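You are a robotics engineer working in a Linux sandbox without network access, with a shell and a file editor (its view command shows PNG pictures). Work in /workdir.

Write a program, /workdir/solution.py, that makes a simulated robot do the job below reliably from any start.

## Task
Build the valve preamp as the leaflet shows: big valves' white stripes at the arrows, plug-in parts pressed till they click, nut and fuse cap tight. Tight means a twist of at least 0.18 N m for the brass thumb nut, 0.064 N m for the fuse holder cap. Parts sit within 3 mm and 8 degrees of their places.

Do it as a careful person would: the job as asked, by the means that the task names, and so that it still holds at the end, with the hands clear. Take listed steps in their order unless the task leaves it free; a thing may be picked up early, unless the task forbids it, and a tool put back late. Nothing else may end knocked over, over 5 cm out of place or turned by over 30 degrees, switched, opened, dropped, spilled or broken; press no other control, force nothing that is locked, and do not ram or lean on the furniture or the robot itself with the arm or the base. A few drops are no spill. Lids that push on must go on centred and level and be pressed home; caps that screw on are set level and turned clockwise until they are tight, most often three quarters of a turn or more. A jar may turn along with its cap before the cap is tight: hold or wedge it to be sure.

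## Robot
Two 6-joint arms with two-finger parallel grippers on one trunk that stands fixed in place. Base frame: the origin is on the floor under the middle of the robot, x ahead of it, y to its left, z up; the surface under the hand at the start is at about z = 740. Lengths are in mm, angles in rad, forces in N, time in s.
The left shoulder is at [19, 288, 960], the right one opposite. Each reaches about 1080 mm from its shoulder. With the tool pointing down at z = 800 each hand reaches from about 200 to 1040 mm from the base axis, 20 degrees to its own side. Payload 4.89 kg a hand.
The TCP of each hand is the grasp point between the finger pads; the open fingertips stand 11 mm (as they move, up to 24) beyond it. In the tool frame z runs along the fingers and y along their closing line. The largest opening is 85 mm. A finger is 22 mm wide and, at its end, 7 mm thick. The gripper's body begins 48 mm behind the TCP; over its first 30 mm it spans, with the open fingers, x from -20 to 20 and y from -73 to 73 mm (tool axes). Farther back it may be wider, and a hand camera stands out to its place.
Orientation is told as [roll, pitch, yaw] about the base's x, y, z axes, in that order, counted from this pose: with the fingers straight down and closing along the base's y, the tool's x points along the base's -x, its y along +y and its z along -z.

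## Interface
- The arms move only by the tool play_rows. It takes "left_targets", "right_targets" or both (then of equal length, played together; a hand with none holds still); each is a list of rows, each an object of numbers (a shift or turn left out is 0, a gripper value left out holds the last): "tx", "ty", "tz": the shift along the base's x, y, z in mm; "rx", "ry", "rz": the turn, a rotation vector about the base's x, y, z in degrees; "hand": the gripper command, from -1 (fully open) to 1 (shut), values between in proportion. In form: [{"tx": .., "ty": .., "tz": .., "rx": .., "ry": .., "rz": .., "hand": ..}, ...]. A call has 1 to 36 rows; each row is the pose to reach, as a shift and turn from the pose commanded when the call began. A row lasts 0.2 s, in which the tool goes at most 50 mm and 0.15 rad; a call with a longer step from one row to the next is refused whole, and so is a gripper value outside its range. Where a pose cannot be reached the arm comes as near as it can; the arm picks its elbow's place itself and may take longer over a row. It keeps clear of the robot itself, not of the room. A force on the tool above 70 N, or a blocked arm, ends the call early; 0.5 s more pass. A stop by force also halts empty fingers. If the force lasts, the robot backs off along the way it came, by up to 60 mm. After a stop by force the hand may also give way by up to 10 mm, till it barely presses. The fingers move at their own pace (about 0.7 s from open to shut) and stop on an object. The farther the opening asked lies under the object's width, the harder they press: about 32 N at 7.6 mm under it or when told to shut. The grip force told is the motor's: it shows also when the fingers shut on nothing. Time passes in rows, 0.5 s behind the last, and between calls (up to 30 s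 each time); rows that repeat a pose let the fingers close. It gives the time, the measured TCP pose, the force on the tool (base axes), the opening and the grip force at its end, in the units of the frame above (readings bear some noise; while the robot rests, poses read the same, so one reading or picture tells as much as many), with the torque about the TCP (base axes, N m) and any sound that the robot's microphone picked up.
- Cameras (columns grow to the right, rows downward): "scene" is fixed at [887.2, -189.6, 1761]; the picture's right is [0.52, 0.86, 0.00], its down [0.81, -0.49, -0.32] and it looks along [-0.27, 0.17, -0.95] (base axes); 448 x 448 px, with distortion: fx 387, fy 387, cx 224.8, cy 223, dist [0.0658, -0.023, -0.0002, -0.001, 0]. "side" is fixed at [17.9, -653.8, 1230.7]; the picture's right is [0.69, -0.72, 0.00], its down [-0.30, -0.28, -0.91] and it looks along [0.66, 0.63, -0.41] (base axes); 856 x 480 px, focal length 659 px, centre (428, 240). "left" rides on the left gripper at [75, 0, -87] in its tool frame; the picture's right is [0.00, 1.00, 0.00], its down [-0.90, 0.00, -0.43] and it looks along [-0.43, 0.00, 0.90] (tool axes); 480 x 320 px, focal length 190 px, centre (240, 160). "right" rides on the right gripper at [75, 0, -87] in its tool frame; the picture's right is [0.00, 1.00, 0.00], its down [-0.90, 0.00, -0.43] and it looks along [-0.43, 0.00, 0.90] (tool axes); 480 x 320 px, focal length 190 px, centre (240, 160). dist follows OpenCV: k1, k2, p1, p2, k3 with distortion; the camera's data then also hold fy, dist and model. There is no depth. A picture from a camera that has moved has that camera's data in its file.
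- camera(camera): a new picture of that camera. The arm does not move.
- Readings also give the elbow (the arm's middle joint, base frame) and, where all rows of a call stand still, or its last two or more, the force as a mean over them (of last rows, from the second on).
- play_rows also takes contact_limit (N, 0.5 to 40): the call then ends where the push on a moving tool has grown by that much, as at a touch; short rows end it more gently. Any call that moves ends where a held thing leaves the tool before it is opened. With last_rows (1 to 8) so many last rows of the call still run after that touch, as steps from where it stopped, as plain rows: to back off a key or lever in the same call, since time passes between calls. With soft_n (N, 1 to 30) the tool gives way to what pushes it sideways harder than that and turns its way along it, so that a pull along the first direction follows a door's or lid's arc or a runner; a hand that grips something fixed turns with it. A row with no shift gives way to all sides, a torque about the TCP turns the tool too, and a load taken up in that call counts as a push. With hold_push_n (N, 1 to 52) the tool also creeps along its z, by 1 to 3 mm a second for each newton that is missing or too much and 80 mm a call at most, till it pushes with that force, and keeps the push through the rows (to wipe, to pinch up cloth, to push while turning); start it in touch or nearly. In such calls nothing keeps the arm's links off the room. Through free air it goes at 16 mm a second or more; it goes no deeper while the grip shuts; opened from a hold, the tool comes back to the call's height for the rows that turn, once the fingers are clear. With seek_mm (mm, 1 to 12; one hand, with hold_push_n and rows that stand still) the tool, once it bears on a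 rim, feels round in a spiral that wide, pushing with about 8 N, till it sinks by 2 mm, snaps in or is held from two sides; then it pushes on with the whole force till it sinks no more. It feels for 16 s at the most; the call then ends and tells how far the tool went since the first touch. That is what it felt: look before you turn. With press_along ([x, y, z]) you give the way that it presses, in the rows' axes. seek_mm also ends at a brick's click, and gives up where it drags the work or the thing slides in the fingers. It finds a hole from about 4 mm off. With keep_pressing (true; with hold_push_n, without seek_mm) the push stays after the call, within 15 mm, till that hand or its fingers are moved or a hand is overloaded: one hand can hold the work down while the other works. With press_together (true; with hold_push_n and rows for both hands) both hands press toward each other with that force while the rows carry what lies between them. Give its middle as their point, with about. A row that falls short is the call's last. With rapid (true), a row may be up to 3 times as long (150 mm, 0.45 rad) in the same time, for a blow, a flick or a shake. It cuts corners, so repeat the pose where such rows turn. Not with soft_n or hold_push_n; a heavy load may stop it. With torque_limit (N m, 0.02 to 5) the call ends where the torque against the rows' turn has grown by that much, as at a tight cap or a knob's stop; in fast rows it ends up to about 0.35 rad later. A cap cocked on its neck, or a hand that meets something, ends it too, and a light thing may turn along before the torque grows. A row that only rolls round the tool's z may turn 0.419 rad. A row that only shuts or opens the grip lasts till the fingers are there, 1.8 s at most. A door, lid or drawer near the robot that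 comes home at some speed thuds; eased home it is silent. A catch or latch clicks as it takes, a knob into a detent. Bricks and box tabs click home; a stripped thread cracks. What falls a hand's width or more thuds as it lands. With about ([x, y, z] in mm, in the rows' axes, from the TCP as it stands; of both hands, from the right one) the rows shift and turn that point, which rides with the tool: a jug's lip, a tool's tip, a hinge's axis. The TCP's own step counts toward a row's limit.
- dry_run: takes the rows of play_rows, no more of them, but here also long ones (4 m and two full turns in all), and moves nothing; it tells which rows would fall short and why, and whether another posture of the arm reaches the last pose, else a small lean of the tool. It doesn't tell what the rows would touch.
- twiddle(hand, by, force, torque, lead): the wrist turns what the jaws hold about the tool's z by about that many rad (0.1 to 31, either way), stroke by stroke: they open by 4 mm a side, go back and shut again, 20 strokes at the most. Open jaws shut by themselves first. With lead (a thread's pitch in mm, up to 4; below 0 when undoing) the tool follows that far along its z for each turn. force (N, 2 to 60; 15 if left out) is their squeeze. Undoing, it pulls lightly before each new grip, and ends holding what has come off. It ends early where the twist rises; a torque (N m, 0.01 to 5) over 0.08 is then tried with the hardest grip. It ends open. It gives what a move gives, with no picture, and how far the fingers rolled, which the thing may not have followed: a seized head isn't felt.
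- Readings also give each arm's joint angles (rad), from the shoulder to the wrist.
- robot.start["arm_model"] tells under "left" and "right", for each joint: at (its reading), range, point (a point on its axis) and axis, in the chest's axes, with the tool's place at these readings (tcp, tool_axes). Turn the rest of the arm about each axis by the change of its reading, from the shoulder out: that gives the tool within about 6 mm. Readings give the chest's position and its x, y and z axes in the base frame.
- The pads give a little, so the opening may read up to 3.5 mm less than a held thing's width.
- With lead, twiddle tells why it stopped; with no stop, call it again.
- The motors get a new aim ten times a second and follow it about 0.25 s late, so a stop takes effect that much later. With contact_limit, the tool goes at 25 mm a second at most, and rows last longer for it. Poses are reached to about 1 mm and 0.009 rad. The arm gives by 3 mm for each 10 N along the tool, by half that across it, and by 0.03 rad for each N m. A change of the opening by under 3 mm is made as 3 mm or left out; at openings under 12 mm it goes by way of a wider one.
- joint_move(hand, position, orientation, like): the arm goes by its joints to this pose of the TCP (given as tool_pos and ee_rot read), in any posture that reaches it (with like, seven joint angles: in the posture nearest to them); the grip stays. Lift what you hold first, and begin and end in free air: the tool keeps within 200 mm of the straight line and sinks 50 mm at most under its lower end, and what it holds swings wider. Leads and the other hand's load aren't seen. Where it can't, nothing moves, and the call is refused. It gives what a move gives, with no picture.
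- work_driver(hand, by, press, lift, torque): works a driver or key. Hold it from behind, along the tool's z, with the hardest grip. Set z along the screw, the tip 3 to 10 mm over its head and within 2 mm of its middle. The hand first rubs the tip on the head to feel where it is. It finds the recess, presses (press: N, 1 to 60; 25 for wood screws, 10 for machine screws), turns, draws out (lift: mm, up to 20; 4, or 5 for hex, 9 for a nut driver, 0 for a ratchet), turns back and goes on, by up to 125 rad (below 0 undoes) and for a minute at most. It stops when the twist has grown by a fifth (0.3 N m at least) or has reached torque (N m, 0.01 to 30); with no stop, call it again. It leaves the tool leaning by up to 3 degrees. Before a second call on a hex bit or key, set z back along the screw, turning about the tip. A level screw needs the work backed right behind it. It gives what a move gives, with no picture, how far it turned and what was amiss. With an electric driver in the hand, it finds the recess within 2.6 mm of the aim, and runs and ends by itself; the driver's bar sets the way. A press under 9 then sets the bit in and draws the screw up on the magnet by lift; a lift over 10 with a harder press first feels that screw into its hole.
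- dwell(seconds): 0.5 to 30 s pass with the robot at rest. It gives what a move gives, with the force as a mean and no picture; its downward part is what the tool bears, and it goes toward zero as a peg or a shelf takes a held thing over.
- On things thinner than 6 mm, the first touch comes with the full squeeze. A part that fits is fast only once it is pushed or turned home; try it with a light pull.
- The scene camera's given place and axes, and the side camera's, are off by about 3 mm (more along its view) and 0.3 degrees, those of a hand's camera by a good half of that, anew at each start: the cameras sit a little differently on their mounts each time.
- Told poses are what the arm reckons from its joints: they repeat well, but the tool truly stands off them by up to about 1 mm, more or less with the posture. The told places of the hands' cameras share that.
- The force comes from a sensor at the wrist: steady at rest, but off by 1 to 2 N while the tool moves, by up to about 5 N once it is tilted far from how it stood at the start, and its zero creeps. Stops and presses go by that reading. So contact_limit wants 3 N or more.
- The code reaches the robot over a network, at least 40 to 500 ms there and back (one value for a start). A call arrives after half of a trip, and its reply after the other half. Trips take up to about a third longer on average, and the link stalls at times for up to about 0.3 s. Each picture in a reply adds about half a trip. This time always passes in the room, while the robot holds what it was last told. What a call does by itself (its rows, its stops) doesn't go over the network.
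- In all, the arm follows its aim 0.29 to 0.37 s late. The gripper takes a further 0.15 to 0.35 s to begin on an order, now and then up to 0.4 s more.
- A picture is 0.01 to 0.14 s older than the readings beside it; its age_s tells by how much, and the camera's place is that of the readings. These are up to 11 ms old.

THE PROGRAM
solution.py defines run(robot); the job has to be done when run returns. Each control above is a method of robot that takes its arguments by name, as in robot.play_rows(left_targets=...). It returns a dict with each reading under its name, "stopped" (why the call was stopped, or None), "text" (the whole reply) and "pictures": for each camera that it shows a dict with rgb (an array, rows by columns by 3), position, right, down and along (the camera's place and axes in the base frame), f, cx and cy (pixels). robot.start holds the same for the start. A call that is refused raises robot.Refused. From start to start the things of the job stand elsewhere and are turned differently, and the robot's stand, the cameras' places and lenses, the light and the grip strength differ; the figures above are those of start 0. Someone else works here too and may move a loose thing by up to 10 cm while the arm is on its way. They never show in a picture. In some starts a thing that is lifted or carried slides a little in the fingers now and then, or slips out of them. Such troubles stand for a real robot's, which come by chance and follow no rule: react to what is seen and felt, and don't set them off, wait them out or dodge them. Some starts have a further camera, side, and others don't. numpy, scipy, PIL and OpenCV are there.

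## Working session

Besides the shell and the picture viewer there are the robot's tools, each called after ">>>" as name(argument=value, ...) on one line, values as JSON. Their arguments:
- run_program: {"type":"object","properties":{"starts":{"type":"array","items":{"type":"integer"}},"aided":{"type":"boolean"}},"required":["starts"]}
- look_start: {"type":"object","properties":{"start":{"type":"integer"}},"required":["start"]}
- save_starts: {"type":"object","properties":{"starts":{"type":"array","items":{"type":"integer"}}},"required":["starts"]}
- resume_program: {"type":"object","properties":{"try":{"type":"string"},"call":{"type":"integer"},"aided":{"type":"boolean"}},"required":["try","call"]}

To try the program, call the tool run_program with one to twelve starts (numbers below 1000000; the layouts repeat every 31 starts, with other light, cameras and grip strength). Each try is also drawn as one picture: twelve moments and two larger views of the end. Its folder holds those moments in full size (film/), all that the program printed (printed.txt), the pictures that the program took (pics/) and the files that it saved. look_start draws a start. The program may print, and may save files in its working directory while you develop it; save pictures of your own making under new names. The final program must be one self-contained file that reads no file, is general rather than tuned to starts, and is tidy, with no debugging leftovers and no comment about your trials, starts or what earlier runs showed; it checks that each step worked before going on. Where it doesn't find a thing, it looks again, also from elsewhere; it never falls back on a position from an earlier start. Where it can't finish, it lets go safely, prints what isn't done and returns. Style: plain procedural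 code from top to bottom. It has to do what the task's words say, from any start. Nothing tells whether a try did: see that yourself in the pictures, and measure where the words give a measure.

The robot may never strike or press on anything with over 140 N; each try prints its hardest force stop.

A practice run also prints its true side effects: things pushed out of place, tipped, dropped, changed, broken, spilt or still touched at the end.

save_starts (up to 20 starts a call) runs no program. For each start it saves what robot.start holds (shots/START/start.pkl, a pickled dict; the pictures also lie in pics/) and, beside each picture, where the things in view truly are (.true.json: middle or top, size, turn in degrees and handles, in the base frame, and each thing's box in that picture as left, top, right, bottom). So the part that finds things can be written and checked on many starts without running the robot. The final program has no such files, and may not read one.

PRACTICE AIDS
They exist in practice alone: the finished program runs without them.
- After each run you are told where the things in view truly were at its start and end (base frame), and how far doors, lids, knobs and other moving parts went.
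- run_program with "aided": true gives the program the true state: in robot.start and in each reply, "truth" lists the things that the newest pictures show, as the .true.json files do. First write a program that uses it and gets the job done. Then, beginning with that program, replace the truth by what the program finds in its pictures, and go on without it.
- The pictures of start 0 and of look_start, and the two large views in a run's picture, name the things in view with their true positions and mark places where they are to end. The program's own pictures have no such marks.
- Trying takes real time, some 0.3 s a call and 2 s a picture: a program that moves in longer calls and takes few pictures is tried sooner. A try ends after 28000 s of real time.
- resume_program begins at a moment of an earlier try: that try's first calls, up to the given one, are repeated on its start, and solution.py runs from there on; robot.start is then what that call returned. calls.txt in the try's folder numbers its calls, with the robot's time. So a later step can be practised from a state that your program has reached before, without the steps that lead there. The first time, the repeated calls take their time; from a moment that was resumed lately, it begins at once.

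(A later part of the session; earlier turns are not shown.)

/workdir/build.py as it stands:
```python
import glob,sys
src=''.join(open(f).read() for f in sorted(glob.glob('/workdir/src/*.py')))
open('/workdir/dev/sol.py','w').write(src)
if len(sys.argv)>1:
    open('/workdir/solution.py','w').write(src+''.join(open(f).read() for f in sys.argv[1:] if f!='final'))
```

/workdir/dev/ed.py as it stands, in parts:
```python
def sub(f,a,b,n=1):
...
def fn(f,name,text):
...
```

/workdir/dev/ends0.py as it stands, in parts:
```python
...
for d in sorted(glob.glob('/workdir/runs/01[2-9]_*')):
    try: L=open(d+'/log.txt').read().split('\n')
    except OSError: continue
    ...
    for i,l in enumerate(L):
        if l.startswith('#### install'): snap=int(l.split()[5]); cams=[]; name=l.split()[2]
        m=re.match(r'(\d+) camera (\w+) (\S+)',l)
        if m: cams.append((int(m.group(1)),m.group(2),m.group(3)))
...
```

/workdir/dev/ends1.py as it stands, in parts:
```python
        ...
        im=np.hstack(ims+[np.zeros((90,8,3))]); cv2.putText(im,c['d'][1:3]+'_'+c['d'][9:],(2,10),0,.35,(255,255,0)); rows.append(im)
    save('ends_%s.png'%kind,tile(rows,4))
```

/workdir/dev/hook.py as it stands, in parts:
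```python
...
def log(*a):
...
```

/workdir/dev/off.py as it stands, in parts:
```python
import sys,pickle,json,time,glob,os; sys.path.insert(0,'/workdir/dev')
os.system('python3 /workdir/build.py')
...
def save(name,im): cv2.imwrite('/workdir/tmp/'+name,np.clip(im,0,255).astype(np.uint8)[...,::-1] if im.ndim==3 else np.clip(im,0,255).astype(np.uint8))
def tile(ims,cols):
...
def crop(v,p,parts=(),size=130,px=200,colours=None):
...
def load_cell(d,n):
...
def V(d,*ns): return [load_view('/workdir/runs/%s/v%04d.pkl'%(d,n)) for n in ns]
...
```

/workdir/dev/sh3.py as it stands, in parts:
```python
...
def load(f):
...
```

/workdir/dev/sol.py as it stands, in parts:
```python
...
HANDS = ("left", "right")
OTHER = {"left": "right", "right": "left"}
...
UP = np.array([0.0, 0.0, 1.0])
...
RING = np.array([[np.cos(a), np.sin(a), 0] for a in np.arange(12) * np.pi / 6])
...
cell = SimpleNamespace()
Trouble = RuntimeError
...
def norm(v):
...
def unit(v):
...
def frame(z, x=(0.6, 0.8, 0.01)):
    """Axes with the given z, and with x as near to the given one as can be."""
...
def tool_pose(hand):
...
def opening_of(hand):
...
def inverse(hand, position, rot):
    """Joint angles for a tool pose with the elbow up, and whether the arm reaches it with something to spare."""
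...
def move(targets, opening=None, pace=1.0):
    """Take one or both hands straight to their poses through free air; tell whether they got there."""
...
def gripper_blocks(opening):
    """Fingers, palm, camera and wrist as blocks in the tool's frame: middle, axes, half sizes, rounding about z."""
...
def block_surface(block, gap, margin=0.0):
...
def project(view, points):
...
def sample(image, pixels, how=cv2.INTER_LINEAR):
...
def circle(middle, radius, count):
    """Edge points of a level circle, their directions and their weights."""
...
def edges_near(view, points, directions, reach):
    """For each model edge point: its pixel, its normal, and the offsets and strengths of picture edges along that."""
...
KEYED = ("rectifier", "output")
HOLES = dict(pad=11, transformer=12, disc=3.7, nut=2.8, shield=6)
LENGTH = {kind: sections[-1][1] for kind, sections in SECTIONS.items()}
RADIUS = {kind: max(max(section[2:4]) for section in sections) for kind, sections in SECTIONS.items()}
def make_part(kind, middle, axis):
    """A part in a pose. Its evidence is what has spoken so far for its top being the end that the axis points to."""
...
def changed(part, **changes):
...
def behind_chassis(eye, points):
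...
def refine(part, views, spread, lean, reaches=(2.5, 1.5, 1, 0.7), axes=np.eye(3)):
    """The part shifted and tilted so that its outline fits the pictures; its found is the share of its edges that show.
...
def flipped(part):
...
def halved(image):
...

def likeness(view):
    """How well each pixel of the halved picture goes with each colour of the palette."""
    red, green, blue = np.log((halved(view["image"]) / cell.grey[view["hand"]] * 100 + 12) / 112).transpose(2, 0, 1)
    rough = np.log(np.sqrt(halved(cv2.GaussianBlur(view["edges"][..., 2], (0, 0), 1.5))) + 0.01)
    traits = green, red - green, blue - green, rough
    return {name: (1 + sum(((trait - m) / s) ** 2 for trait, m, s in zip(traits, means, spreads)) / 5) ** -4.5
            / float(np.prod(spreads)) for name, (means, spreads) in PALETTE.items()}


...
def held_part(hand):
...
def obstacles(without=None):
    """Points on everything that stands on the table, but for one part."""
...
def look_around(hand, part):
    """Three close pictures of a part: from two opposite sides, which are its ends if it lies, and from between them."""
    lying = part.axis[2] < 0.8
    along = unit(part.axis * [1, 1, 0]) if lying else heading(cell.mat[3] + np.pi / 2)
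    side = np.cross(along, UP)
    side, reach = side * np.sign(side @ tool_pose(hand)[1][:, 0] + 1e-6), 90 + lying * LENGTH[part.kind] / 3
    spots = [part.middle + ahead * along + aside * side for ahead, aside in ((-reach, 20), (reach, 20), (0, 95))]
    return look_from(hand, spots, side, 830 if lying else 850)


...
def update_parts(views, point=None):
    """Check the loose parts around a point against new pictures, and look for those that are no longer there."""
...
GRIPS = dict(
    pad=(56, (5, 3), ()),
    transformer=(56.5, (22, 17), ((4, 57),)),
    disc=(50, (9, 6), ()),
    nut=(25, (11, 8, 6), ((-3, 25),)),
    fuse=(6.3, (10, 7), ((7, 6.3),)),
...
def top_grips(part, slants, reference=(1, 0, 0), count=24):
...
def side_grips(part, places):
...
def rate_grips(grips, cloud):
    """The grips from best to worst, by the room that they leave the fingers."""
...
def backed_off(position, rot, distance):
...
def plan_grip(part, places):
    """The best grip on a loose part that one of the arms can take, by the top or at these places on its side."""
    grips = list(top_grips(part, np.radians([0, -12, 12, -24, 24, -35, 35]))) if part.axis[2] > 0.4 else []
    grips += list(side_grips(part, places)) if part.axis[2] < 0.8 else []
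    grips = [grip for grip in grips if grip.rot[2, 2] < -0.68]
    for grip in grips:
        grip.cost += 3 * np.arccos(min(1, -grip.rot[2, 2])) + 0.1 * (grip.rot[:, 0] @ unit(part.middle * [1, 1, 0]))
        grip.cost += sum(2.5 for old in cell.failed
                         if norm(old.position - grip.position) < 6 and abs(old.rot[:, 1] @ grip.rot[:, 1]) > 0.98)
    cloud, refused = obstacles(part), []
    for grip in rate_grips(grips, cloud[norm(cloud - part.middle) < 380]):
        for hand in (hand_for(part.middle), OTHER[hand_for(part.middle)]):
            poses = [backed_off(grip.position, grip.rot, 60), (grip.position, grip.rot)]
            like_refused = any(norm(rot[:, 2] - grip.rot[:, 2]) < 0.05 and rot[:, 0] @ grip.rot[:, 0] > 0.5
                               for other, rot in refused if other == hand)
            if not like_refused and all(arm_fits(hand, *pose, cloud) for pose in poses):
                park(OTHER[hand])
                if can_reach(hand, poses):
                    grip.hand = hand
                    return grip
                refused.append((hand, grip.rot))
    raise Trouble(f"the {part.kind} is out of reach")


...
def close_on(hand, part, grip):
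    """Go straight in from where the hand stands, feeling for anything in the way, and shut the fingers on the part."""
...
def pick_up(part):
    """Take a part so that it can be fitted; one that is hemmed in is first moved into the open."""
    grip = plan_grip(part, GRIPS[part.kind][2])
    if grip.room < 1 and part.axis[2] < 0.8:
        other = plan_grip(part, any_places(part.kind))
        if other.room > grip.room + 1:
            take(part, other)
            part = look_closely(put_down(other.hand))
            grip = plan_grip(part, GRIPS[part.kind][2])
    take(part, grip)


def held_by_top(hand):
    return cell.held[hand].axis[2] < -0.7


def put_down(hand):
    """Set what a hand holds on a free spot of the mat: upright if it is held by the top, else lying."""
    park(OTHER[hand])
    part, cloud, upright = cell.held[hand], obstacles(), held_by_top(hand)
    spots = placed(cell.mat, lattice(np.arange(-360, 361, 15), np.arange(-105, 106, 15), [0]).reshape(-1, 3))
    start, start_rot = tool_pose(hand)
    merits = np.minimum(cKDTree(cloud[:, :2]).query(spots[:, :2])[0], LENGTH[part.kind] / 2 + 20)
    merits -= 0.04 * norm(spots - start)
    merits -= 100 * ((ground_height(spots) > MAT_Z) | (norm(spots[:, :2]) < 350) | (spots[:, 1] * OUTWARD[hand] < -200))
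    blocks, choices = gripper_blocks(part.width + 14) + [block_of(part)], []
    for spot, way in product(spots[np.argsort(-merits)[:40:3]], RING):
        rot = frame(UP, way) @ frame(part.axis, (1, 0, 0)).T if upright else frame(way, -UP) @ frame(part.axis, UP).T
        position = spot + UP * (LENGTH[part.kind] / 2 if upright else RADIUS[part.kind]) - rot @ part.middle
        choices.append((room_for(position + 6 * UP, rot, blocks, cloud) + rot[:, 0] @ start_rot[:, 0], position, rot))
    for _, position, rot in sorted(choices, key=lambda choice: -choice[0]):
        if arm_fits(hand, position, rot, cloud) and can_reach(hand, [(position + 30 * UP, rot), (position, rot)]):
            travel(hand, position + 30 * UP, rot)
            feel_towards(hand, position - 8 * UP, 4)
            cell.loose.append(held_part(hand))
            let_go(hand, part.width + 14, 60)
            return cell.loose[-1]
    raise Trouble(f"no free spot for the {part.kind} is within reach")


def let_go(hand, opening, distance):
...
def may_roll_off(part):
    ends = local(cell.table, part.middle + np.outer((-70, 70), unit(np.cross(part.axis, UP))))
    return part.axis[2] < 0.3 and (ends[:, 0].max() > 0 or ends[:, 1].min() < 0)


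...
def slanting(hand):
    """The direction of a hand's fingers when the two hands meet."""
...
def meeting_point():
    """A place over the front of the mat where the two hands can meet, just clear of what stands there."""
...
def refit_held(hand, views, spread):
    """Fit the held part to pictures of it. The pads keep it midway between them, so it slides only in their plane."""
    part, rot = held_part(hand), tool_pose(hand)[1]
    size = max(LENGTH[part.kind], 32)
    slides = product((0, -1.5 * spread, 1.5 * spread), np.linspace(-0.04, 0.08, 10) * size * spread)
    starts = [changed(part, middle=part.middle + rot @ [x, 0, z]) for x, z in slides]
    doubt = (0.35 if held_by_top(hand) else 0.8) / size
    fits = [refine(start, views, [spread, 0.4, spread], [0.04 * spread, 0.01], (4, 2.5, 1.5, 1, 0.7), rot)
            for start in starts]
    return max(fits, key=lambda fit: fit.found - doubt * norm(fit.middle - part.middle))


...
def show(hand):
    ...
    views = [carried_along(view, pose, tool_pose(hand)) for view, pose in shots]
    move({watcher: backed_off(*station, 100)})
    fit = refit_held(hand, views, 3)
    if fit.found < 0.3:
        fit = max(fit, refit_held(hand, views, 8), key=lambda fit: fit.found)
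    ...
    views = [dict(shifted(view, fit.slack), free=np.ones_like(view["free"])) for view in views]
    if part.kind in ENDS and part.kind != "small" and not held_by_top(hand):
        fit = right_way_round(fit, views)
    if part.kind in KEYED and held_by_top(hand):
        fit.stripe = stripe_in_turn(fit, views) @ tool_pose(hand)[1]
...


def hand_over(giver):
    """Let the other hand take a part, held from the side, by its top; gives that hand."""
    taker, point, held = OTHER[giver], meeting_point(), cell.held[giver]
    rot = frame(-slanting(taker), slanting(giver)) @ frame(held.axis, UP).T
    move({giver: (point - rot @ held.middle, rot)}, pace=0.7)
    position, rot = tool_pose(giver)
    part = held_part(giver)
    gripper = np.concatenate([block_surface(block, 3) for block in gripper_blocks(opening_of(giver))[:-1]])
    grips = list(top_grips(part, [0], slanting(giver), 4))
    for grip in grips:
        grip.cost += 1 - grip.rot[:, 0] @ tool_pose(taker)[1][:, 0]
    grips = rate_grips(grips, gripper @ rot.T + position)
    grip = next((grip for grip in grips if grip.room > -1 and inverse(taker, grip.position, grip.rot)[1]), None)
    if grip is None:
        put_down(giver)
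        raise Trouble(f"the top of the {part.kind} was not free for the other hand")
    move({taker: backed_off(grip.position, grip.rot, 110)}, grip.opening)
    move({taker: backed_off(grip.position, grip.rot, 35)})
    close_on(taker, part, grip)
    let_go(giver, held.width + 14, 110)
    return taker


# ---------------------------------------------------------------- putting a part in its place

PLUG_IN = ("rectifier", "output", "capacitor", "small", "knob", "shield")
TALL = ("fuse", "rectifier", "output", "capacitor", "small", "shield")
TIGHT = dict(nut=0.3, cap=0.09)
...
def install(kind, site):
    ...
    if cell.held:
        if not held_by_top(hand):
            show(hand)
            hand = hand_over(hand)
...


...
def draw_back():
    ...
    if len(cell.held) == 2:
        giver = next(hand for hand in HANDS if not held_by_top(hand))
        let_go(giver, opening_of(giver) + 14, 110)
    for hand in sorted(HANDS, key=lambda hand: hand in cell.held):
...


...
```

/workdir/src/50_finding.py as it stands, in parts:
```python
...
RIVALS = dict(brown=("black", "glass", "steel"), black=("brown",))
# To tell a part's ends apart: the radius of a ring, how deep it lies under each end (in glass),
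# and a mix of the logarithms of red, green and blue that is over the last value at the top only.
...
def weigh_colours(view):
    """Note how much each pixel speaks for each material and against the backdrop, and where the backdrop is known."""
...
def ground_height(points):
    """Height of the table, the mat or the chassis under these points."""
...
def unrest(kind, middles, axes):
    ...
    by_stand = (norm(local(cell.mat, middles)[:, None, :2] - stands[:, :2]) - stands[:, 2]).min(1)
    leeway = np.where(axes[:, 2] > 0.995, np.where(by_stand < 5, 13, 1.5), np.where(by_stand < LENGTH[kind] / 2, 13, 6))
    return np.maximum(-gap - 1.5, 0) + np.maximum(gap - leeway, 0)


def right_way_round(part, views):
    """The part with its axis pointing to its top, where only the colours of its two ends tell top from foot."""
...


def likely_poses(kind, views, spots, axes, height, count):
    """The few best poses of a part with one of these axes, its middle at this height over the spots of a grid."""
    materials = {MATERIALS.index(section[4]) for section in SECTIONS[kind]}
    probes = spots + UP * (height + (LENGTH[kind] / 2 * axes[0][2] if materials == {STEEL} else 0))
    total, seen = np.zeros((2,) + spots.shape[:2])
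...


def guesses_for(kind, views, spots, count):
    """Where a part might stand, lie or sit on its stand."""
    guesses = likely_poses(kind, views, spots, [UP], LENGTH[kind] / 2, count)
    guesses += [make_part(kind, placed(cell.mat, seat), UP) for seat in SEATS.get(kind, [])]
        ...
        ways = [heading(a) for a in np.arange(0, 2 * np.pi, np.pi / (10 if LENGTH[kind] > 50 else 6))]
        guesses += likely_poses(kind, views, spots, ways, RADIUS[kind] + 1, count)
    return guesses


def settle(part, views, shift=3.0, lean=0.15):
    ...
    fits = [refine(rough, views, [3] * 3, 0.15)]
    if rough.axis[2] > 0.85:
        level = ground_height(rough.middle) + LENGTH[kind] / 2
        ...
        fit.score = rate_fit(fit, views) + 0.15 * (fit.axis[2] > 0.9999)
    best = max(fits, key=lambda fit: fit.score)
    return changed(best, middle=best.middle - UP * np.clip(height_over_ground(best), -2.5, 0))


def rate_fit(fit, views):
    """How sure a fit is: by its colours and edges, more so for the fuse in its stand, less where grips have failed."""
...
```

View /workdir/tmp/s1.png

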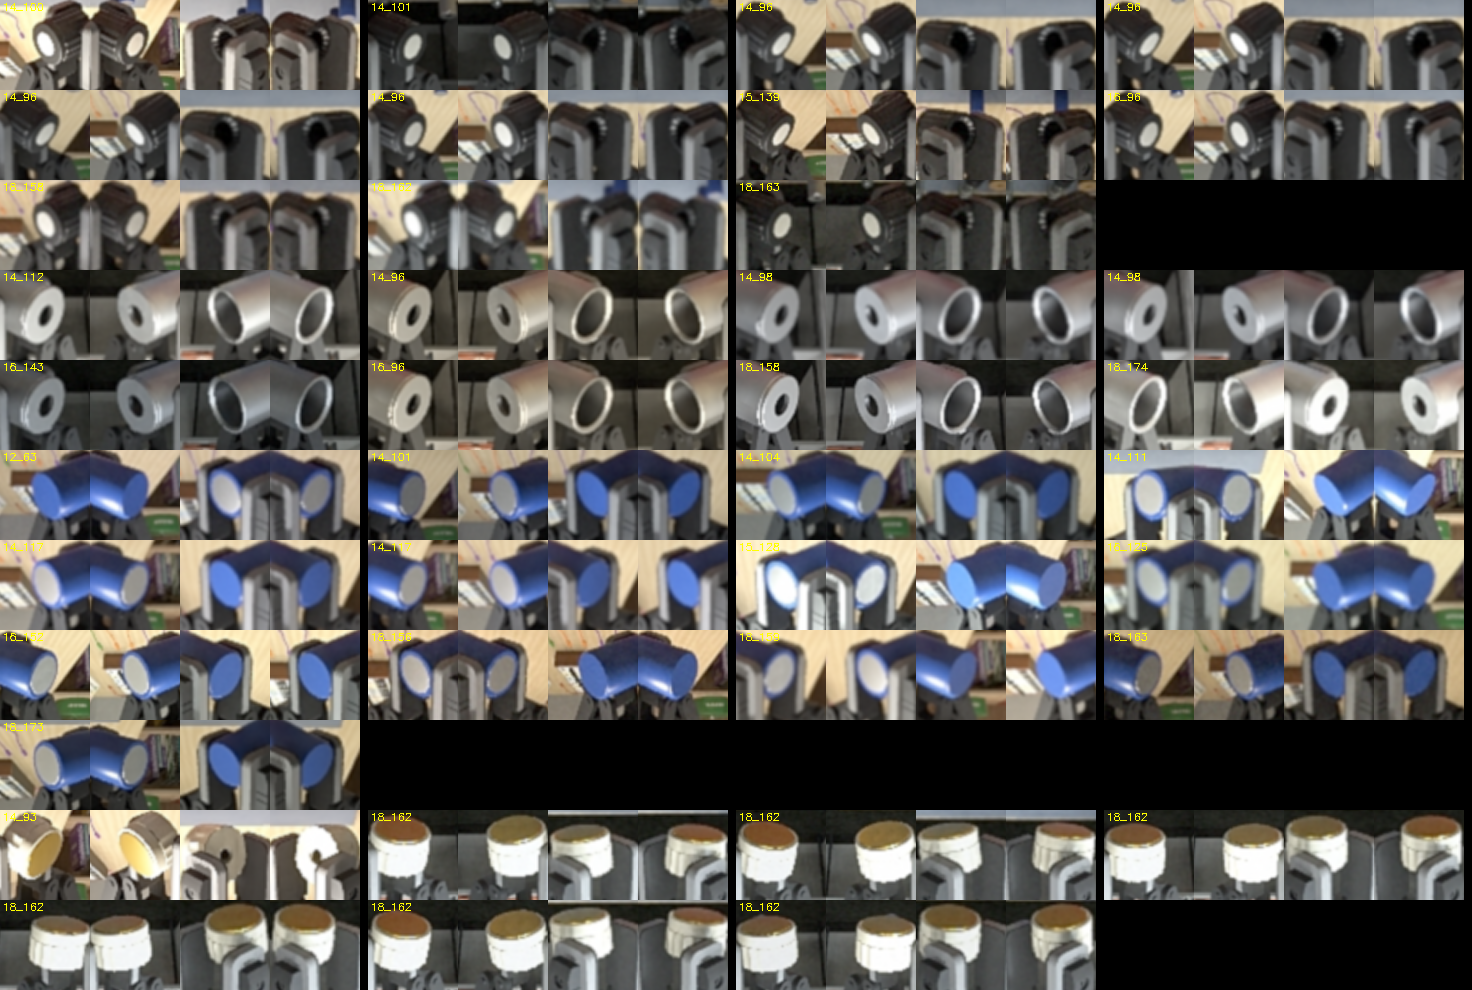

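```bash
cd /workdir/dev && cat > /workdir/tmp/e1.py <<'E'
import sys; sys.path.insert(0,'/workdir/dev')
from ed import *
s=open('/workdir/src/50_finding.py').read(); a=s.index("# To tell a part's ends apart"); b=s.index('SURE = ')
sub(50,s[a:b],'''# To tell a part's ends apart: rings on an end, each with a mix of the logarithms of red, green and blue;
# how deep they lie under the end (in glass); and a value that the sum of the mixes exceeds at the top only.
ENDS = dict(capacitor=({5: (1, 0, -1)}, 0, -0.3), knob=({8: (1, 0, -1)}, 0, 0.6), small=({3.5: (-1, 0, 0)}, 14, 0.2),
            cap=({3.5: (0, 1, 0), 9.8: (0, -1, 0)}, 0, 0.2), shield=({9.5: (0, 1, 0), 2: (0, -1, 0)}, 0, 0.25))
''')
fn(50,'right_way_round','''
def top_evidence(kind, end, outward, view):
    """How much one picture of an end of a part speaks for its being the top."""
    rings, depth, middling = ENDS[kind]
    value, weight = -middling, 0.5 if depth else max(outward @ unit(view["eye"] - end) - 0.25, 0)
    for radius, mix in rings.items():
        ring = end + radius * RING @ frame(outward).T
        points = np.concatenate([ring - below * outward for below in np.linspace(0, depth, 6)])
        pixels = project(view, points)[None]
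        value += np.log((sample(view["image"], pixels)[0].mean(0) / cell.grey[view["hand"]] * 100 + 12) / 112) @ mix
        weight *= (sample(view["free"], pixels) * ~behind_chassis(view["eye"], points)).mean()
    return weight * np.clip(value, -0.4, 0.4) * (200 / norm(view["eye"] - end)) ** 2


def right_way_round(part, views):
    """The part with its axis pointing to its top, where only the colours of its two ends tell top from foot."""
    evidence = part.evidence
    for view, way in product(views, (1, -1)):
        outward = way * part.axis
        evidence += way * top_evidence(part.kind, part.middle + outward * LENGTH[part.kind] / 2, outward, view)
    part = changed(part, evidence=evidence)
    return part if evidence >= 0 else flipped(part)
''')
E
python3 /workdir/tmp/e1.py; cat > ends2.py <<'E'
from off import *
C=pickle.load(open('/workdir/tmp/ends.pkl','rb'))
for kind in sys.argv[1:]:
    print(kind)
    for c in C:
        f=c['fit']
        if f.kind!=kind: continue
        cell.grey=c['grey']; cell.chassis=c['chassis']
        r=[]
        for free in (0,1):
            vs=[dict(v,image=v['image'].astype(np.float32),free=np.ones_like(v['free']) if free else v['free']) for v in c['views']]
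            r.append([sum(top_evidence(kind,f.middle+w*f.axis*LENGTH[kind]/2,w*f.axis,v) for v in vs) for w in(1,-1)])
        print('  ',c['d'][1:3],c['d'][9:],np.array(r).ravel())
E
python3 ends2.py cap shield knob
```

```text
cap
   14 100 [ 0.02  0.    0.36 -0.47]
   14 101 [ 0.    0.    0.47 -0.37]
   14 96 [ 0.   -0.01  0.2  -0.57]
   14 96 [ 0.   -0.02  0.2  -0.57]
   14 96 [ 0.   -0.01  0.2  -0.56]
   14 96 [ 0.    0.    0.37 -0.48]
   15 139 [ 0.01 -0.01  0.21 -0.56]
   16 96 [ 0.    0.    0.39 -0.42]
   18 158 [ 0.    0.    0.36 -0.37]
   18 162 [ 0.01  0.    0.34 -0.36]
   18 163 [ 0.    0.    0.37 -0.41]
shield
   14 112 [0.   0.08 0.35 0.18]
   14 96 [0.13 0.   0.31 0.1 ]
   14 98 [0.14 0.   0.31 0.14]
   14 98 [0.13 0.   0.31 0.19]
   16 143 [0.   0.13 0.34 0.26]
   16 96 [0.13 0.   0.31 0.11]
   18 158 [ 0.19  0.    0.33 -0.07]
   18 174 [0.09 0.   0.18 0.36]
knob
   14 93 [ 0.   -0.17  0.13 -0.51]
   18 162 [ 0.   -0.16 -0.27 -0.43]
   18 162 [-0.06 -0.13 -0.34 -0.37]
   18 162 [-0.05 -0.08 -0.44 -0.26]
   18 162 [-0.07 -0.08 -0.49 -0.22]
   18 162 [-0.07 -0.09 -0.39 -0.31]
   18 162 [-0.09 -0.07 -0.48 -0.23]
```

```bash
cd /workdir/dev && cat > ends3.py <<'E'
# table views of lying ENDS parts + show views -> (end, outward, view) samples with truth
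from off import *
import re
out=[]
for d in sorted(glob.glob('/workdir/runs/01[4-9]_*')):
    try: L=open(d+'/log.txt').read().split('\n')
    except OSError: continue
    cams=[]
    for i,l in enumerate(L):
        if l.startswith('#### install'): snap=int(l.split()[5]); cams=[]
        m=re.match(r'(\d+) camera (\w+) (\S+)',l)
        if m: cams.append(int(m.group(1)))
        m=re.match(r'# grip (\w+) .*? est \[(.*?)\] tilt (\S+)',l)
        if m and m.group(1) in ENDS and len(cams)==3:
            load_cell(d.split('/')[-1],snap); mid=np.array(m.group(2).split(),float)
            p=min([p for p in cell.loose if p.kind==m.group(1)],key=lambda p:norm(p.middle-mid))
            if norm(p.middle-mid)>5: continue
            if float(m.group(3))<30 and (hash(d)+i)%4: continue
            vs=V(d.split('/')[-1],*cams); p=refine(p,vs,[2]*3,.1)
            if p.axis[2]>.9: p=refine(changed(p,axis=UP,middle=mid),vs,[1,1,.3],.002)
            for v in vs: v['image']=v['image'].astype(np.float16); v['edges']=v['edges'].astype(np.float16); v['free']=v['free'].astype(np.float16)
            out.append(dict(d=d.split('/')[-1],n=cams[-1],fit=p,views=vs,grey=dict(cell.grey),chassis=cell.chassis)); cams=[]
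pickle.dump(out,open('/workdir/tmp/ends_t.pkl','wb')); print(len(out))
E
python3 ends3.py; cat > ends4.py <<'E'
from off import *
kind=sys.argv[1]
rows=[]
for fn in ('ends','ends_t'):
  for c in pickle.load(open('/workdir/tmp/%s.pkl'%fn,'rb')):
    f=c['fit']
    if f.kind!=kind or abs(f.axis[2])>.9 and fn=='ends_t': continue
    cell.grey=c['grey']; cell.chassis=c['chassis']; s=''; ims=[]
    for w in (1,-1):
        end,o=f.middle+w*f.axis*LENGTH[kind]/2,w*f.axis
        v=max(c['views'],key=lambda v:o@unit(v['eye']-end)); v=dict(v,image=v['image'].astype(np.float32),edges=v['edges'].astype(np.float32))
        vals=[np.log(np.median(sample(v['image'],project(v,end+r*RING@frame(o).T)[None])[0],0)[1]/cell.grey[v['hand']][1]*100+12) for r in map(float,sys.argv[2:])]
        P,D,_=circle(np.zeros(3),HOLES.get(kind,7.5),16); R=frame(o)
        _,_,pl,st=edges_near(v,P@R.T+end,D@R.T,1); e=(st*np.exp(-.5*(pl/1.0)**2)).max(1).mean()
        s+='  face %.2f %s edge %.2f'%(o@unit(v['eye']-end),np.array(vals)-np.log(112),e); ims.append(crop(v,end,size=44,px=80))
    print(fn[4:],c['d'][1:3],c['d'][9:],s); im=np.hstack(ims+[np.zeros((80,6,3))]); cv2.putText(im,c['d'][1:3]+'_'+c['d'][9:],(2,10),0,.35,(255,255,0))
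    if fn=='ends_t': rows.append(im)
save('ends_%s.png'%kind,tile(rows,8))
E
python3 ends4.py shield 2 9 13.9; python3 ends4.py cap 3.5 9.8 | grep _t
```

```text
136
 14 112   face 0.54 [-1.46  0.55  0.36] edge 0.73  face 0.50 [-0.98 -0.55  0.11] edge 0.05
 14 96   face 0.51 [-1.37  0.43  0.29] edge 0.79  face 0.56 [-0.68 -0.6   0.41] edge 0.07
 14 98   face 0.51 [-1.25  0.45  0.3 ] edge 0.66  face 0.57 [-0.62 -0.54  0.44] edge 0.12
 14 98   face 0.49 [-0.98  0.58  0.42] edge 0.65  face 0.55 [-0.81 -0.52  0.34] edge 0.07
 16 143   face 0.56 [-1.36  0.53  0.41] edge 0.70  face 0.49 [-1.02 -0.56  0.16] edge 0.09
 16 96   face 0.51 [-1.23  0.48  0.33] edge 0.77  face 0.55 [-0.89 -0.64  0.34] edge 0.08
 18 158   face 0.50 [-1.26  0.59  0.47] edge 0.85  face 0.56 [-0.66 -0.53  0.55] edge 0.02
 18 174   face 0.49 [-0.8 -0.4  0.2] edge 0.08  face 0.57 [-1.08  0.43  0.31] edge 0.67
_t 14 112   face 0.36 [-0.01 -0.5  -0.17] edge 0.07  face 0.45 [-1.04 -0.37 -0.24] edge 0.69
_t 14 96   face 0.22 [-0.38 -0.14 -0.05] edge 0.35  face 0.43 [-1.41 -1.32 -0.65] edge 0.10
_t 14 98   face 0.43 [-1.82 -0.35 -0.32] edge 0.69  face 0.42 [-1.24 -1.44 -0.55] edge 0.09
_t 14 98   face 0.23 [-0.3  -0.31 -0.17] edge 0.35  face 0.36 [-1.53 -1.3  -0.54] edge 0.25
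_t 16 143   face 0.36 [ 0.07 -0.37 -0.16] edge 0.03  face 0.43 [-1.07 -0.41 -0.3 ] edge 0.63
_t 16 96   face 0.22 [-0.43 -0.24 -0.14] edge 0.45  face 0.43 [-1.27 -1.56 -0.6 ] edge 0.10
_t 18 158   face 0.22 [-0.35 -0.26 -0.21] edge 0.30  face 0.41 [-1.33 -1.5  -0.59] edge 0.10
_t 18 174   face 0.37 [ 0.04 -0.35  0.  ] edge 0.05  face 0.46 [-0.96 -0.39 -0.26] edge 0.63
_t 14 100   face 0.50 [-0.31 -0.64] edge 0.52  face 0.36 [-1.08 -0.63] edge 0.52
_t 14 101   face 0.14 [0.02 0.09] edge 0.41  face 0.34 [-1.1 -0.6] edge 0.45
_t 14 96   face 0.46 [-0.32 -0.64] edge 0.45  face 0.39 [-1.84 -1.07] edge 0.42
_t 14 96   face 0.47 [-0.45 -1.15] edge 0.37  face 0.41 [-2.05 -1.24] edge 0.47
_t 15 139   face 0.48 [-0.5  -0.98] edge 0.40  face 0.39 [-2.13 -0.93] edge 0.56
_t 16 96   face 0.48 [-0.31 -0.71] edge 0.42  face 0.38 [-1.73 -1.01] edge 0.28
_t 18 162   face 0.47 [-0.3  -0.73] edge 0.43  face 0.38 [-1.15 -0.66] edge 0.50
_t 18 163   face 0.12 [0.02 0.08] edge 0.40  face 0.36 [-1.57 -0.64] edge 0.49
```

```bash
cd /workdir/dev && cat > /workdir/tmp/e1.py <<'E'
import sys; sys.path.insert(0,'/workdir/dev')
from ed import *
sub(50,'''            cap=({3.5: (0, 1, 0), 9.8: (0, -1, 0)}, 0, 0.2), shield=({9.5: (0, 1, 0), 2: (0, -1, 0)}, 0, 0.25))''',
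'''            cap=({3.5: (0, 1, 0), 9.8: (0, -1, 0)}, 0, 0.0),
            shield=({2: (0, -1, 0), 9: (0, 2, 0), 13.9: (0, -1, 0)}, 0, 0.1))''')
sub(50,'''        value += np.log((sample(view["image"], pixels)[0].mean(0) / cell.grey[view["hand"]] * 100 + 12) / 112) @ mix
        weight *= (sample(view["free"], pixels) * ~behind_chassis(view["eye"], points)).mean()
    return weight * np.clip(value, -0.4, 0.4) * (200 / norm(view["eye"] - end)) ** 2''','''        value += against_mat(np.median(sample(view["image"], pixels)[0], 0), view) @ mix
        seen = min(seen, (sample(view["free"], pixels) * ~behind_chassis(view["eye"], points)).mean())
    facing = 0.5 if depth else max(outward @ unit(view["eye"] - end) - 0.25, 0)
    return seen * facing * np.clip(value, -0.4, 0.4) * (200 / norm(view["eye"] - end)) ** 2''')
sub(50,'''    value, weight = -middling, 0.5 if depth else max(outward @ unit(view["eye"] - end) - 0.25, 0)
''','''    value, seen = -middling, 1.0
''')
sub(50,'''def likeness(view):''','''def against_mat(colours, view):
    return np.log((colours / cell.grey[view["hand"]] * 100 + 12) / 112)


def likeness(view):''')
sub(50,'''np.log((halved(view["image"]) / cell.grey[view["hand"]] * 100 + 12) / 112).transpose''','''against_mat(halved(view["image"]), view).transpose''')
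E
python3 /workdir/tmp/e1.py; cat > ends2.py <<'E'
from off import *
for fn in('ends','ends_t'):
  C=pickle.load(open('/workdir/tmp/%s.pkl'%fn,'rb'))
  for kind in ENDS:
   for standing in (0,1):
    s=''
    for c in C:
        f=c['fit']
        if f.kind!=kind or standing!=(fn=='ends_t' and f.axis[2]>.9): continue
        cell.grey=c['grey']; cell.chassis=c['chassis']
        vs=[dict(v,image=v['image'].astype(np.float32),free=np.ones(v['free'].shape,np.float32) if fn=='ends' else v['free'].astype(np.float32)) for v in c['views']]
        r=[sum(top_evidence(kind,f.middle+w*f.axis*LENGTH[kind]/2,w*f.axis,v) for v in vs) for w in(1,-1)]
        s+=' %.2f'%r[0] if standing and kind!='small' else ' %.2f/%.2f'%tuple(r)
    if s: print(fn,kind,'standing'*standing,s)
E
python3 ends2.py
```

```text
ends capacitor   -0.37/0.36 0.41/-0.31 0.36/-0.36 0.49/-0.17 0.37/-0.35 0.38/-0.35 0.38/-0.26 0.34/-0.37 0.37/-0.38 0.38/-0.35 0.38/-0.31 0.39/-0.36 0.39/-0.30
ends knob   0.14/-0.49 -0.29/-0.44 -0.45/-0.35 -0.50/-0.25 -0.51/-0.18 -0.50/-0.31 -0.52/-0.24
ends small   0.03/0.13 -0.37/0.26 -0.01/0.41 -0.16/-0.14 -0.24/-0.25 -0.19/-0.24 -0.02/0.24 -0.20/-0.51 0.20/-0.08
ends cap   0.36/-0.29 0.47/-0.37 0.20/-0.57 0.20/-0.57 0.20/-0.56 0.37/-0.48 0.21/-0.56 0.39/-0.45 0.36/-0.35 0.34/0.06 0.37/-0.37
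ends shield   0.35/-0.28 0.31/-0.34 0.31/-0.35 0.31/-0.34 0.34/-0.29 0.31/-0.34 0.33/-0.37 -0.27/0.36
ends_t capacitor   0.11/0.01 0.01/0.00 0.02/0.00 0.11/0.01 0.00/0.02 0.01/0.00 0.05/0.00 0.11/-0.02 0.06/0.00 0.00/0.00 0.11/0.01 0.00/0.01 0.00/-0.20
ends_t capacitor standing  1.10 0.93 0.88 1.11 0.83 0.72 1.00 0.95 1.06 0.94 1.24 0.96 0.93 0.93 0.63 0.97 0.81 0.88 0.86 1.05 0.97 1.03 0.71 0.96 0.64 0.92
ends_t knob   0.66/0.00 0.08/-0.04 0.63/0.00 0.40/0.00 0.00/-0.25 -0.01/-0.16 0.66/0.00 0.62/0.00
ends_t knob standing  0.31 0.80 0.30 0.50 0.50 -0.35 0.63 -0.13 0.76 0.29 0.02 0.29 0.32 0.70
ends_t small   0.31/-0.31 0.43/-0.34 0.36/-0.28 0.41/-0.31 0.21/-0.32 0.44/-0.20 0.25/-0.41
ends_t small standing  0.52/0.43 0.54/0.46 0.29/0.41 0.20/0.29 0.27/0.42 0.31/0.55 0.27/0.50 0.11/0.17 0.29/0.44 0.12/0.20 0.01/0.30 0.37/0.21 -0.01/0.21 0.15/0.38 0.31/0.35 0.51/0.53 0.05/0.38 0.29/0.47 0.48/0.57 0.25/0.26 0.29/0.30 0.15/0.36 0.24/0.51 0.14/0.33 0.08/0.34
ends_t cap   0.09/-0.04 0.00/-0.03 0.07/-0.05 0.11/-0.06 0.11/-0.05 0.10/-0.04 0.10/-0.05 0.00/-0.04
ends_t cap standing  0.84 -0.37 -0.58 0.82 0.85 0.81 0.77 0.85 0.81 0.84 0.84 0.85 0.81 0.84
ends_t shield   -0.04/0.10 0.00/-0.09 0.08/-0.08 0.00/-0.04 -0.04/0.09 0.00/-0.09 0.00/-0.08 -0.04/0.10
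ends_t shield standing  0.97 0.96 1.06 0.92 1.09 1.08 0.92 1.09 1.11 1.33 1.12 1.01 0.90
```

```bash
cd /workdir/dev && cat > ends5.py <<'E'
from off import *
rows=[]
def show1(tag,kind,f,vs):
    s=''; ims=[]
    for w in (1,-1):
        end,o=f.middle+w*f.axis*LENGTH[kind]/2,w*f.axis
        for v in vs:
            if o@unit(v['eye']-end)<.3: continue
            v=dict(v,image=v['image'].astype(np.float32))
            a,b=[against_mat(np.median(sample(v['image'],project(v,end+r*RING@frame(o).T)[None])[0],0),v) for r in (1.2,8)]
            s+=' | %+d %.2f %.2f'%(w,b[0]-b[2],a[1]-b[1]); ims.append(crop(v,end,size=44,px=70))
    print(tag,s); rows.append(np.hstack((ims+[np.zeros((70,70,3))]*4)[:4]))
for fn in('ends','ends_t'):
  for c in pickle.load(open('/workdir/tmp/%s.pkl'%fn,'rb')):
    f=c['fit']
    if f.kind!='knob' or '162' in c['d']: continue
    cell.grey=c['grey']; cell.chassis=c['chassis']; show1(c['d'][1:3]+'_'+c['d'][9:],'knob',f,c['views'])
load_cell('018_start162',784); vs=V('018_start162',786,788,790); f=refine(make_part('knob',[745,-44,749.3],-UP),vs,[3,3,.3],.002); print(f.middle,f.found); show1('inv','knob',f,vs)
save('s1.png',tile(rows,5))
E
python3 ends5.py
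```

```text
14_93  | +1 0.89 0.00 | +1 0.77 0.01 | -1 0.27 -1.50 | -1 0.00 -1.44
14_101  | +1 1.20 0.02 | +1 1.02 -0.03 | +1 0.66 0.04
14_111  | +1 1.00 -0.00 | +1 1.15 0.01 | +1 1.13 0.02
14_117  | +1 1.22 0.04 | +1 1.25 0.07 | +1 1.24 0.05
14_93  | +1 1.31 0.03 | -1 0.30 0.14
14_96  | +1 1.29 0.03 | +1 0.52 0.01 | +1 0.91 0.06
15_134  | +1 1.03 0.03 | +1 1.27 0.06 | +1 0.55 -0.00
15_146  | +1 1.35 0.02 | +1 1.29 0.01 | +1 1.29 0.01
16_130  | +1 0.00 0.00 | +1 1.19 0.03 | +1 1.10 0.11
16_133  | +1 0.09 -0.00 | +1 1.19 0.06 | +1 0.18 0.00
16_143  | +1 1.34 0.02 | +1 0.77 0.07 | +1 1.29 0.16
16_151  | +1 1.32 -0.06 | +1 1.38 0.00 | +1 1.42 0.02
16_153  | +1 0.16 0.00 | +1 1.23 0.05 | +1 0.53 -0.02
16_154  | +1 1.23 0.00 | +1 1.26 0.04 | +1 1.25 0.07
16_96  | +1 1.29 0.02 | +1 0.45 0.01 | +1 1.05 0.07
18_157  | +1 0.39 0.00 | +1 1.25 -0.04 | +1 0.50 0.00
18_158  | +1 1.30 0.02 | +1 0.42 0.01 | +1 1.07 0.06
18_163  | +1 1.26 0.04 | +1 1.12 -0.01 | +1 0.67 0.03
18_168  | +1 1.25 0.01 | +1 1.23 -0.00 | +1 1.25 0.01
18_173  | +1 1.20 0.01 | +1 1.23 -0.01 | +1 1.22 0.01
18_180  | +1 1.17 -0.04 | +1 1.19 -0.01 | +1 1.23 0.03
[744.95 -45.37 749.26] 0.5052995289859903
inv  | -1 0.21 -1.09 | -1 0.29 -0.73 | -1 0.31 -0.71
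```

```bash
cd /workdir/dev && cat > /workdir/tmp/e1.py <<'E'
import sys; sys.path.insert(0,'/workdir/dev')
from ed import *
s=open('/workdir/src/50_finding.py').read(); a=s.index("ENDS = dict("); b=s.index('SURE = ')
sub(50,s[a:b],'''ENDS = dict(capacitor=({5: (1, 0, -1)}, 0, -0.3), knob=({1.2: (0, 1, 0), 8: (1, -1, -1)}, 0, 0.25),
            cap=({3.5: (0, 1, 0), 9.8: (0, -1, 0)}, 0, 0.0), small=({3.5: (-1, 0, 0)}, 14, 0.2),
            shield=({2: (0, -1, 0), 9: (0, 2, 0), 13.9: (0, -1, 0)}, 0, 0.1))
FLAT_TOPPED = ("capacitor", "knob", "cap", "shield", "nut")
''')
sub(50,'np.where(axes[:, 2] > 0.995, np.where(by_stand < 5, 13, 1.5), np.where(by_stand < LENGTH[kind] / 2, 13, 6))',
 '''np.where(np.abs(axes[:, 2]) > 0.995, np.where(by_stand < 5, 13, 1.5),
                      np.where(by_stand < LENGTH[kind] / 2, 13, 6))''')
sub(50,'LENGTH[kind] / 2 * axes[0][2] if','LENGTH[kind] / 2 * abs(axes[0][2]) if')
sub(50,'''    """Where a part might stand, lie or sit on its stand."""
''','''    """Where a part might stand, lie, sit on its stand or have landed on its top."""
''')
sub(50,'''ways, RADIUS[kind] + 1, count)
''','''ways, RADIUS[kind] + 1, count)
    if kind in FLAT_TOPPED:
        guesses += likely_poses(kind, views, spots, [-UP], LENGTH[kind] / 2, count // 2)
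''')
s=open('/workdir/src/50_finding.py').read(); a=s.index("    if rough.axis[2] > 0.85:"); b=s.index('    best = max(fits, key=lambda fit: fit.score)\n    return changed(best')
sub(50,s[a:b],'''    if abs(rough.axis[2]) > 0.85:
        height = ground_height(rough.middle) + LENGTH[kind] / 2
        height += 12 * (kind in ("pad", "disc") and rough.middle[2] > height + 7)
        level = changed(rough, middle=np.r_[rough.middle[:2], height], axis=UP * np.sign(rough.axis[2]))
        fits.append(refine(level, views, [3, 3, 0.3], 0.002))
        if kind in ENDS and kind in FLAT_TOPPED:
            fits = [right_way_round(changed(fit, evidence=0.3 * fit.axis[2]), views) for fit in fits]
    elif rough.axis[2] < 0.3 and kind in ENDS:
        fits = [refine(right_way_round(fits[0], views), views, [1] * 3, 0.05, (1, 0.7))]
    elif rough.axis[2] < 0.3:
        fits.append(refine(flipped(rough), views, [3] * 3, 0.15))
    for fit in fits:
        fit.score = rate_fit(fit, views) + 0.15 * (abs(fit.axis[2]) > 0.9999) - 0.2 * (fit.axis[2] < -0.85)
''')
sub(70,'lying = part.axis[2] < 0.8','lying = abs(part.axis[2]) < 0.8')
sub(70,'''    """The best grip on a loose part that one of the arms can take, by the top or at these places on its side."""
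    grips = list(top_grips(part, np.radians([0, -12, 12, -24, 24, -35, 35]))) if part.axis[2] > 0.4 else []
    grips += list(side_grips(part, places)) if part.axis[2] < 0.8 else []
''','''    """The best grip on a loose part that one of the arms can take, by its upper end or at these places on its side."""
    upward = flipped(part) if part.axis[2] < -0.8 else part
    grips = list(top_grips(upward, np.radians([0, -12, 12, -24, 24, -35, 35]))) if upward.axis[2] > 0.4 else []
    grips += list(side_grips(part, places)) if upward.axis[2] < 0.8 else []
''')
sub(70,'if grip.room < 1 and part.axis[2] < 0.8:','if grip.room < 1 and abs(part.axis[2]) < 0.8:')
sub(70,'return part.axis[2] < 0.3 and (ends','return abs(part.axis[2]) < 0.3 and (ends')
sub(70,'''def held_by_top(hand):
    return cell.held[hand].axis[2] < -0.7
''','''def held_by(hand):
    along = cell.held[hand].axis[2]
    return "top" if along < -0.7 else "foot" if along > 0.7 else "side"
''')
sub(70,'''upright if it is held by the top, else lying."""''','''lying if it is held by the side, else on its free end."""''')
sub(70,'''    part, cloud, upright = cell.held[hand], obstacles(), held_by_top(hand)
''','''    part, cloud, upright = cell.held[hand], obstacles(), held_by(hand) != "side"
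    axis = -part.axis if held_by(hand) == "foot" else part.axis
''')
sub(70,'''frame(UP, way) @ frame(part.axis, (1, 0, 0)).T if upright else frame(way, -UP) @ frame(part.axis, UP).T''','''frame(UP, way) @ frame(axis, (1, 0, 0)).T if upright else frame(way, -UP) @ frame(axis, UP).T''')
sub(75,'(0.35 if held_by_top(hand) else 0.8)','(0.8 if held_by(hand) == "side" else 0.35)')
sub(75,'''part.kind != "small" and not held_by_top(hand):''','''part.kind in FLAT_TOPPED and held_by(hand) == "side":''')
sub(75,'in KEYED and held_by_top(hand):','in KEYED and held_by(hand) == "top":')
fn(75,'hand_over','''
def hand_over(giver):
    """Let the other hand take a part: by its top if it is held by the side, else by its side. Gives that hand."""
    taker, point, held, by_side = OTHER[giver], meeting_point(), cell.held[giver], held_by(giver) == "side"
    if by_side:
        rot = frame(-slanting(taker), slanting(giver)) @ frame(held.axis, UP).T
    else:
        rot = frame(slanting(giver), slanting(taker)) @ frame(held.axis, (0, 1, 0)).T
    move({giver: (point - rot @ held.middle, rot)}, pace=0.7)
    position, rot = tool_pose(giver)
    part = held_part(giver)
    gripper = np.concatenate([block_surface(block, 3) for block in gripper_blocks(opening_of(giver))[:-1]])
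    grips = top_grips(part, [0], slanting(giver), 4) if by_side else side_grips(part, GRIPS[part.kind][2])
    grips = [grip for grip in grips if grip.rot[:, 2] @ slanting(taker) > 0.96]
    for grip in grips:
        grip.cost += 1 - grip.rot[:, 0] @ tool_pose(taker)[1][:, 0] + 5 * norm(grip.rot[:, 2] - slanting(taker))
    grips = rate_grips(grips, gripper @ rot.T + position)
    grip = next((grip for grip in grips if grip.room > -1 and inverse(taker, grip.position, grip.rot)[1]), None)
    if grip is None:
        put_down(giver)
        raise Trouble(f"the other hand had no room to take the {part.kind}")
    move({taker: backed_off(grip.position, grip.rot, 110)}, grip.opening)
    move({taker: backed_off(grip.position, grip.rot, 35)})
    close_on(taker, part, grip)
    let_go(giver, held.width + 14, 110)
    return taker
''')
sub(80,'''        if not held_by_top(hand):
''','''        while held_by(hand) != "top":
''')
sub(90,'''        giver = next(hand for hand in HANDS if not held_by_top(hand))
''','''        giver = next(iter(cell.held))
''')
E
python3 /workdir/tmp/e1.py; grep -n "held_by_top" ../src/*.py *.py | cut -c1-100; cat > ends6.py <<'E'
from off import *
def run1(d,n,ns,kind,near=None):
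    load_cell(d,n); vs=V(d,*ns); [weigh_colours(v) for v in vs]
    p=[p for p in cell.loose if p.kind==kind][0]; update_parts(vs,p.middle)
    print(d,[(q.kind,q.middle,q.axis,round(q.score,2),round(q.evidence,2),q.missed) for q in cell.loose if q.kind==kind])
def cams(d,n,k=3):
    return [int(l.split()[0]) for l in open('/workdir/runs/%s/log.txt'%d) if ' camera ' in l and int(l.split()[0])>n][:k]
for d,n,k in (('018_start162',773,'knob'),('018_start162',784,'knob'),('018_start162',826,'knob'),('018_start174',898,'shield'),('018_start174',997,'shield')):
    run1(d,n,cams(d,n),k)
E
python3 ends6.py
```

```text
e2.py:8:    doubt = 0.004 if held_by_top(hand) else 0.012
sh1.py:27:        h=c['hand']; fit=refit_held(h,c['views'],3); P,R=tool_pose(h); e=(fit.middle-P)@R-
sh4.py:12:        if not held_by_top(h) or '_111_' in f or '_64_' in f: continue
sh5.py:5:    out.setdefault((c['kind'],'top' if held_by_top(h) else 'side'),[]).append(np.r_[e,fit.s
sh7.py:6:    h=c['hand']; P,R=tool_pose(h); p0=cell.held[h]; top=held_by_top(h)
sol.py:1360:def held_by_top(hand):
sol.py:1367:    part, cloud, upright = cell.held[hand], obstacles(), held_by_top(hand)
sol.py:1442:    doubt = (0.35 if held_by_top(hand) else 0.8) / size
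sol.py:1513:    if part.kind in ENDS and part.kind != "small" and not held_by_top(hand):
sol.py:1515:    if part.kind in KEYED and held_by_top(hand):
sol.py:1745:        if not held_by_top(hand):
sol.py:1783:        giver = next(hand for hand in HANDS if not held_by_top(hand))
018_start162 [('knob', array([745.37, -45.23, 749.3 ]), array([-0., -0., -1.]), np.float64(2.52), np.float64(0.17), False)]
018_start162 [('knob', array([745.69, -44.17, 752.28]), array([ 0.16,  0.93, -0.34]), np.float64(1.16), np.float64(0.12), False)]
018_start162 [('knob', array([ 467.24, -217.92,  764.27]), array([-0.08,  0.98, -0.2 ]), np.float64(0.9), np.float64(0.44), False)]
018_start174 [('shield', array([571.41, 219.02, 780.03]), array([-0.01, -0.01, -1.  ]), np.float64(1.35), np.float64(0.69), False)]
018_start174 [('shield', array([568.51, 224.24, 780.01]), array([-0., -0., -1.]), np.float64(1.33), np.float64(0.72), False)]
```

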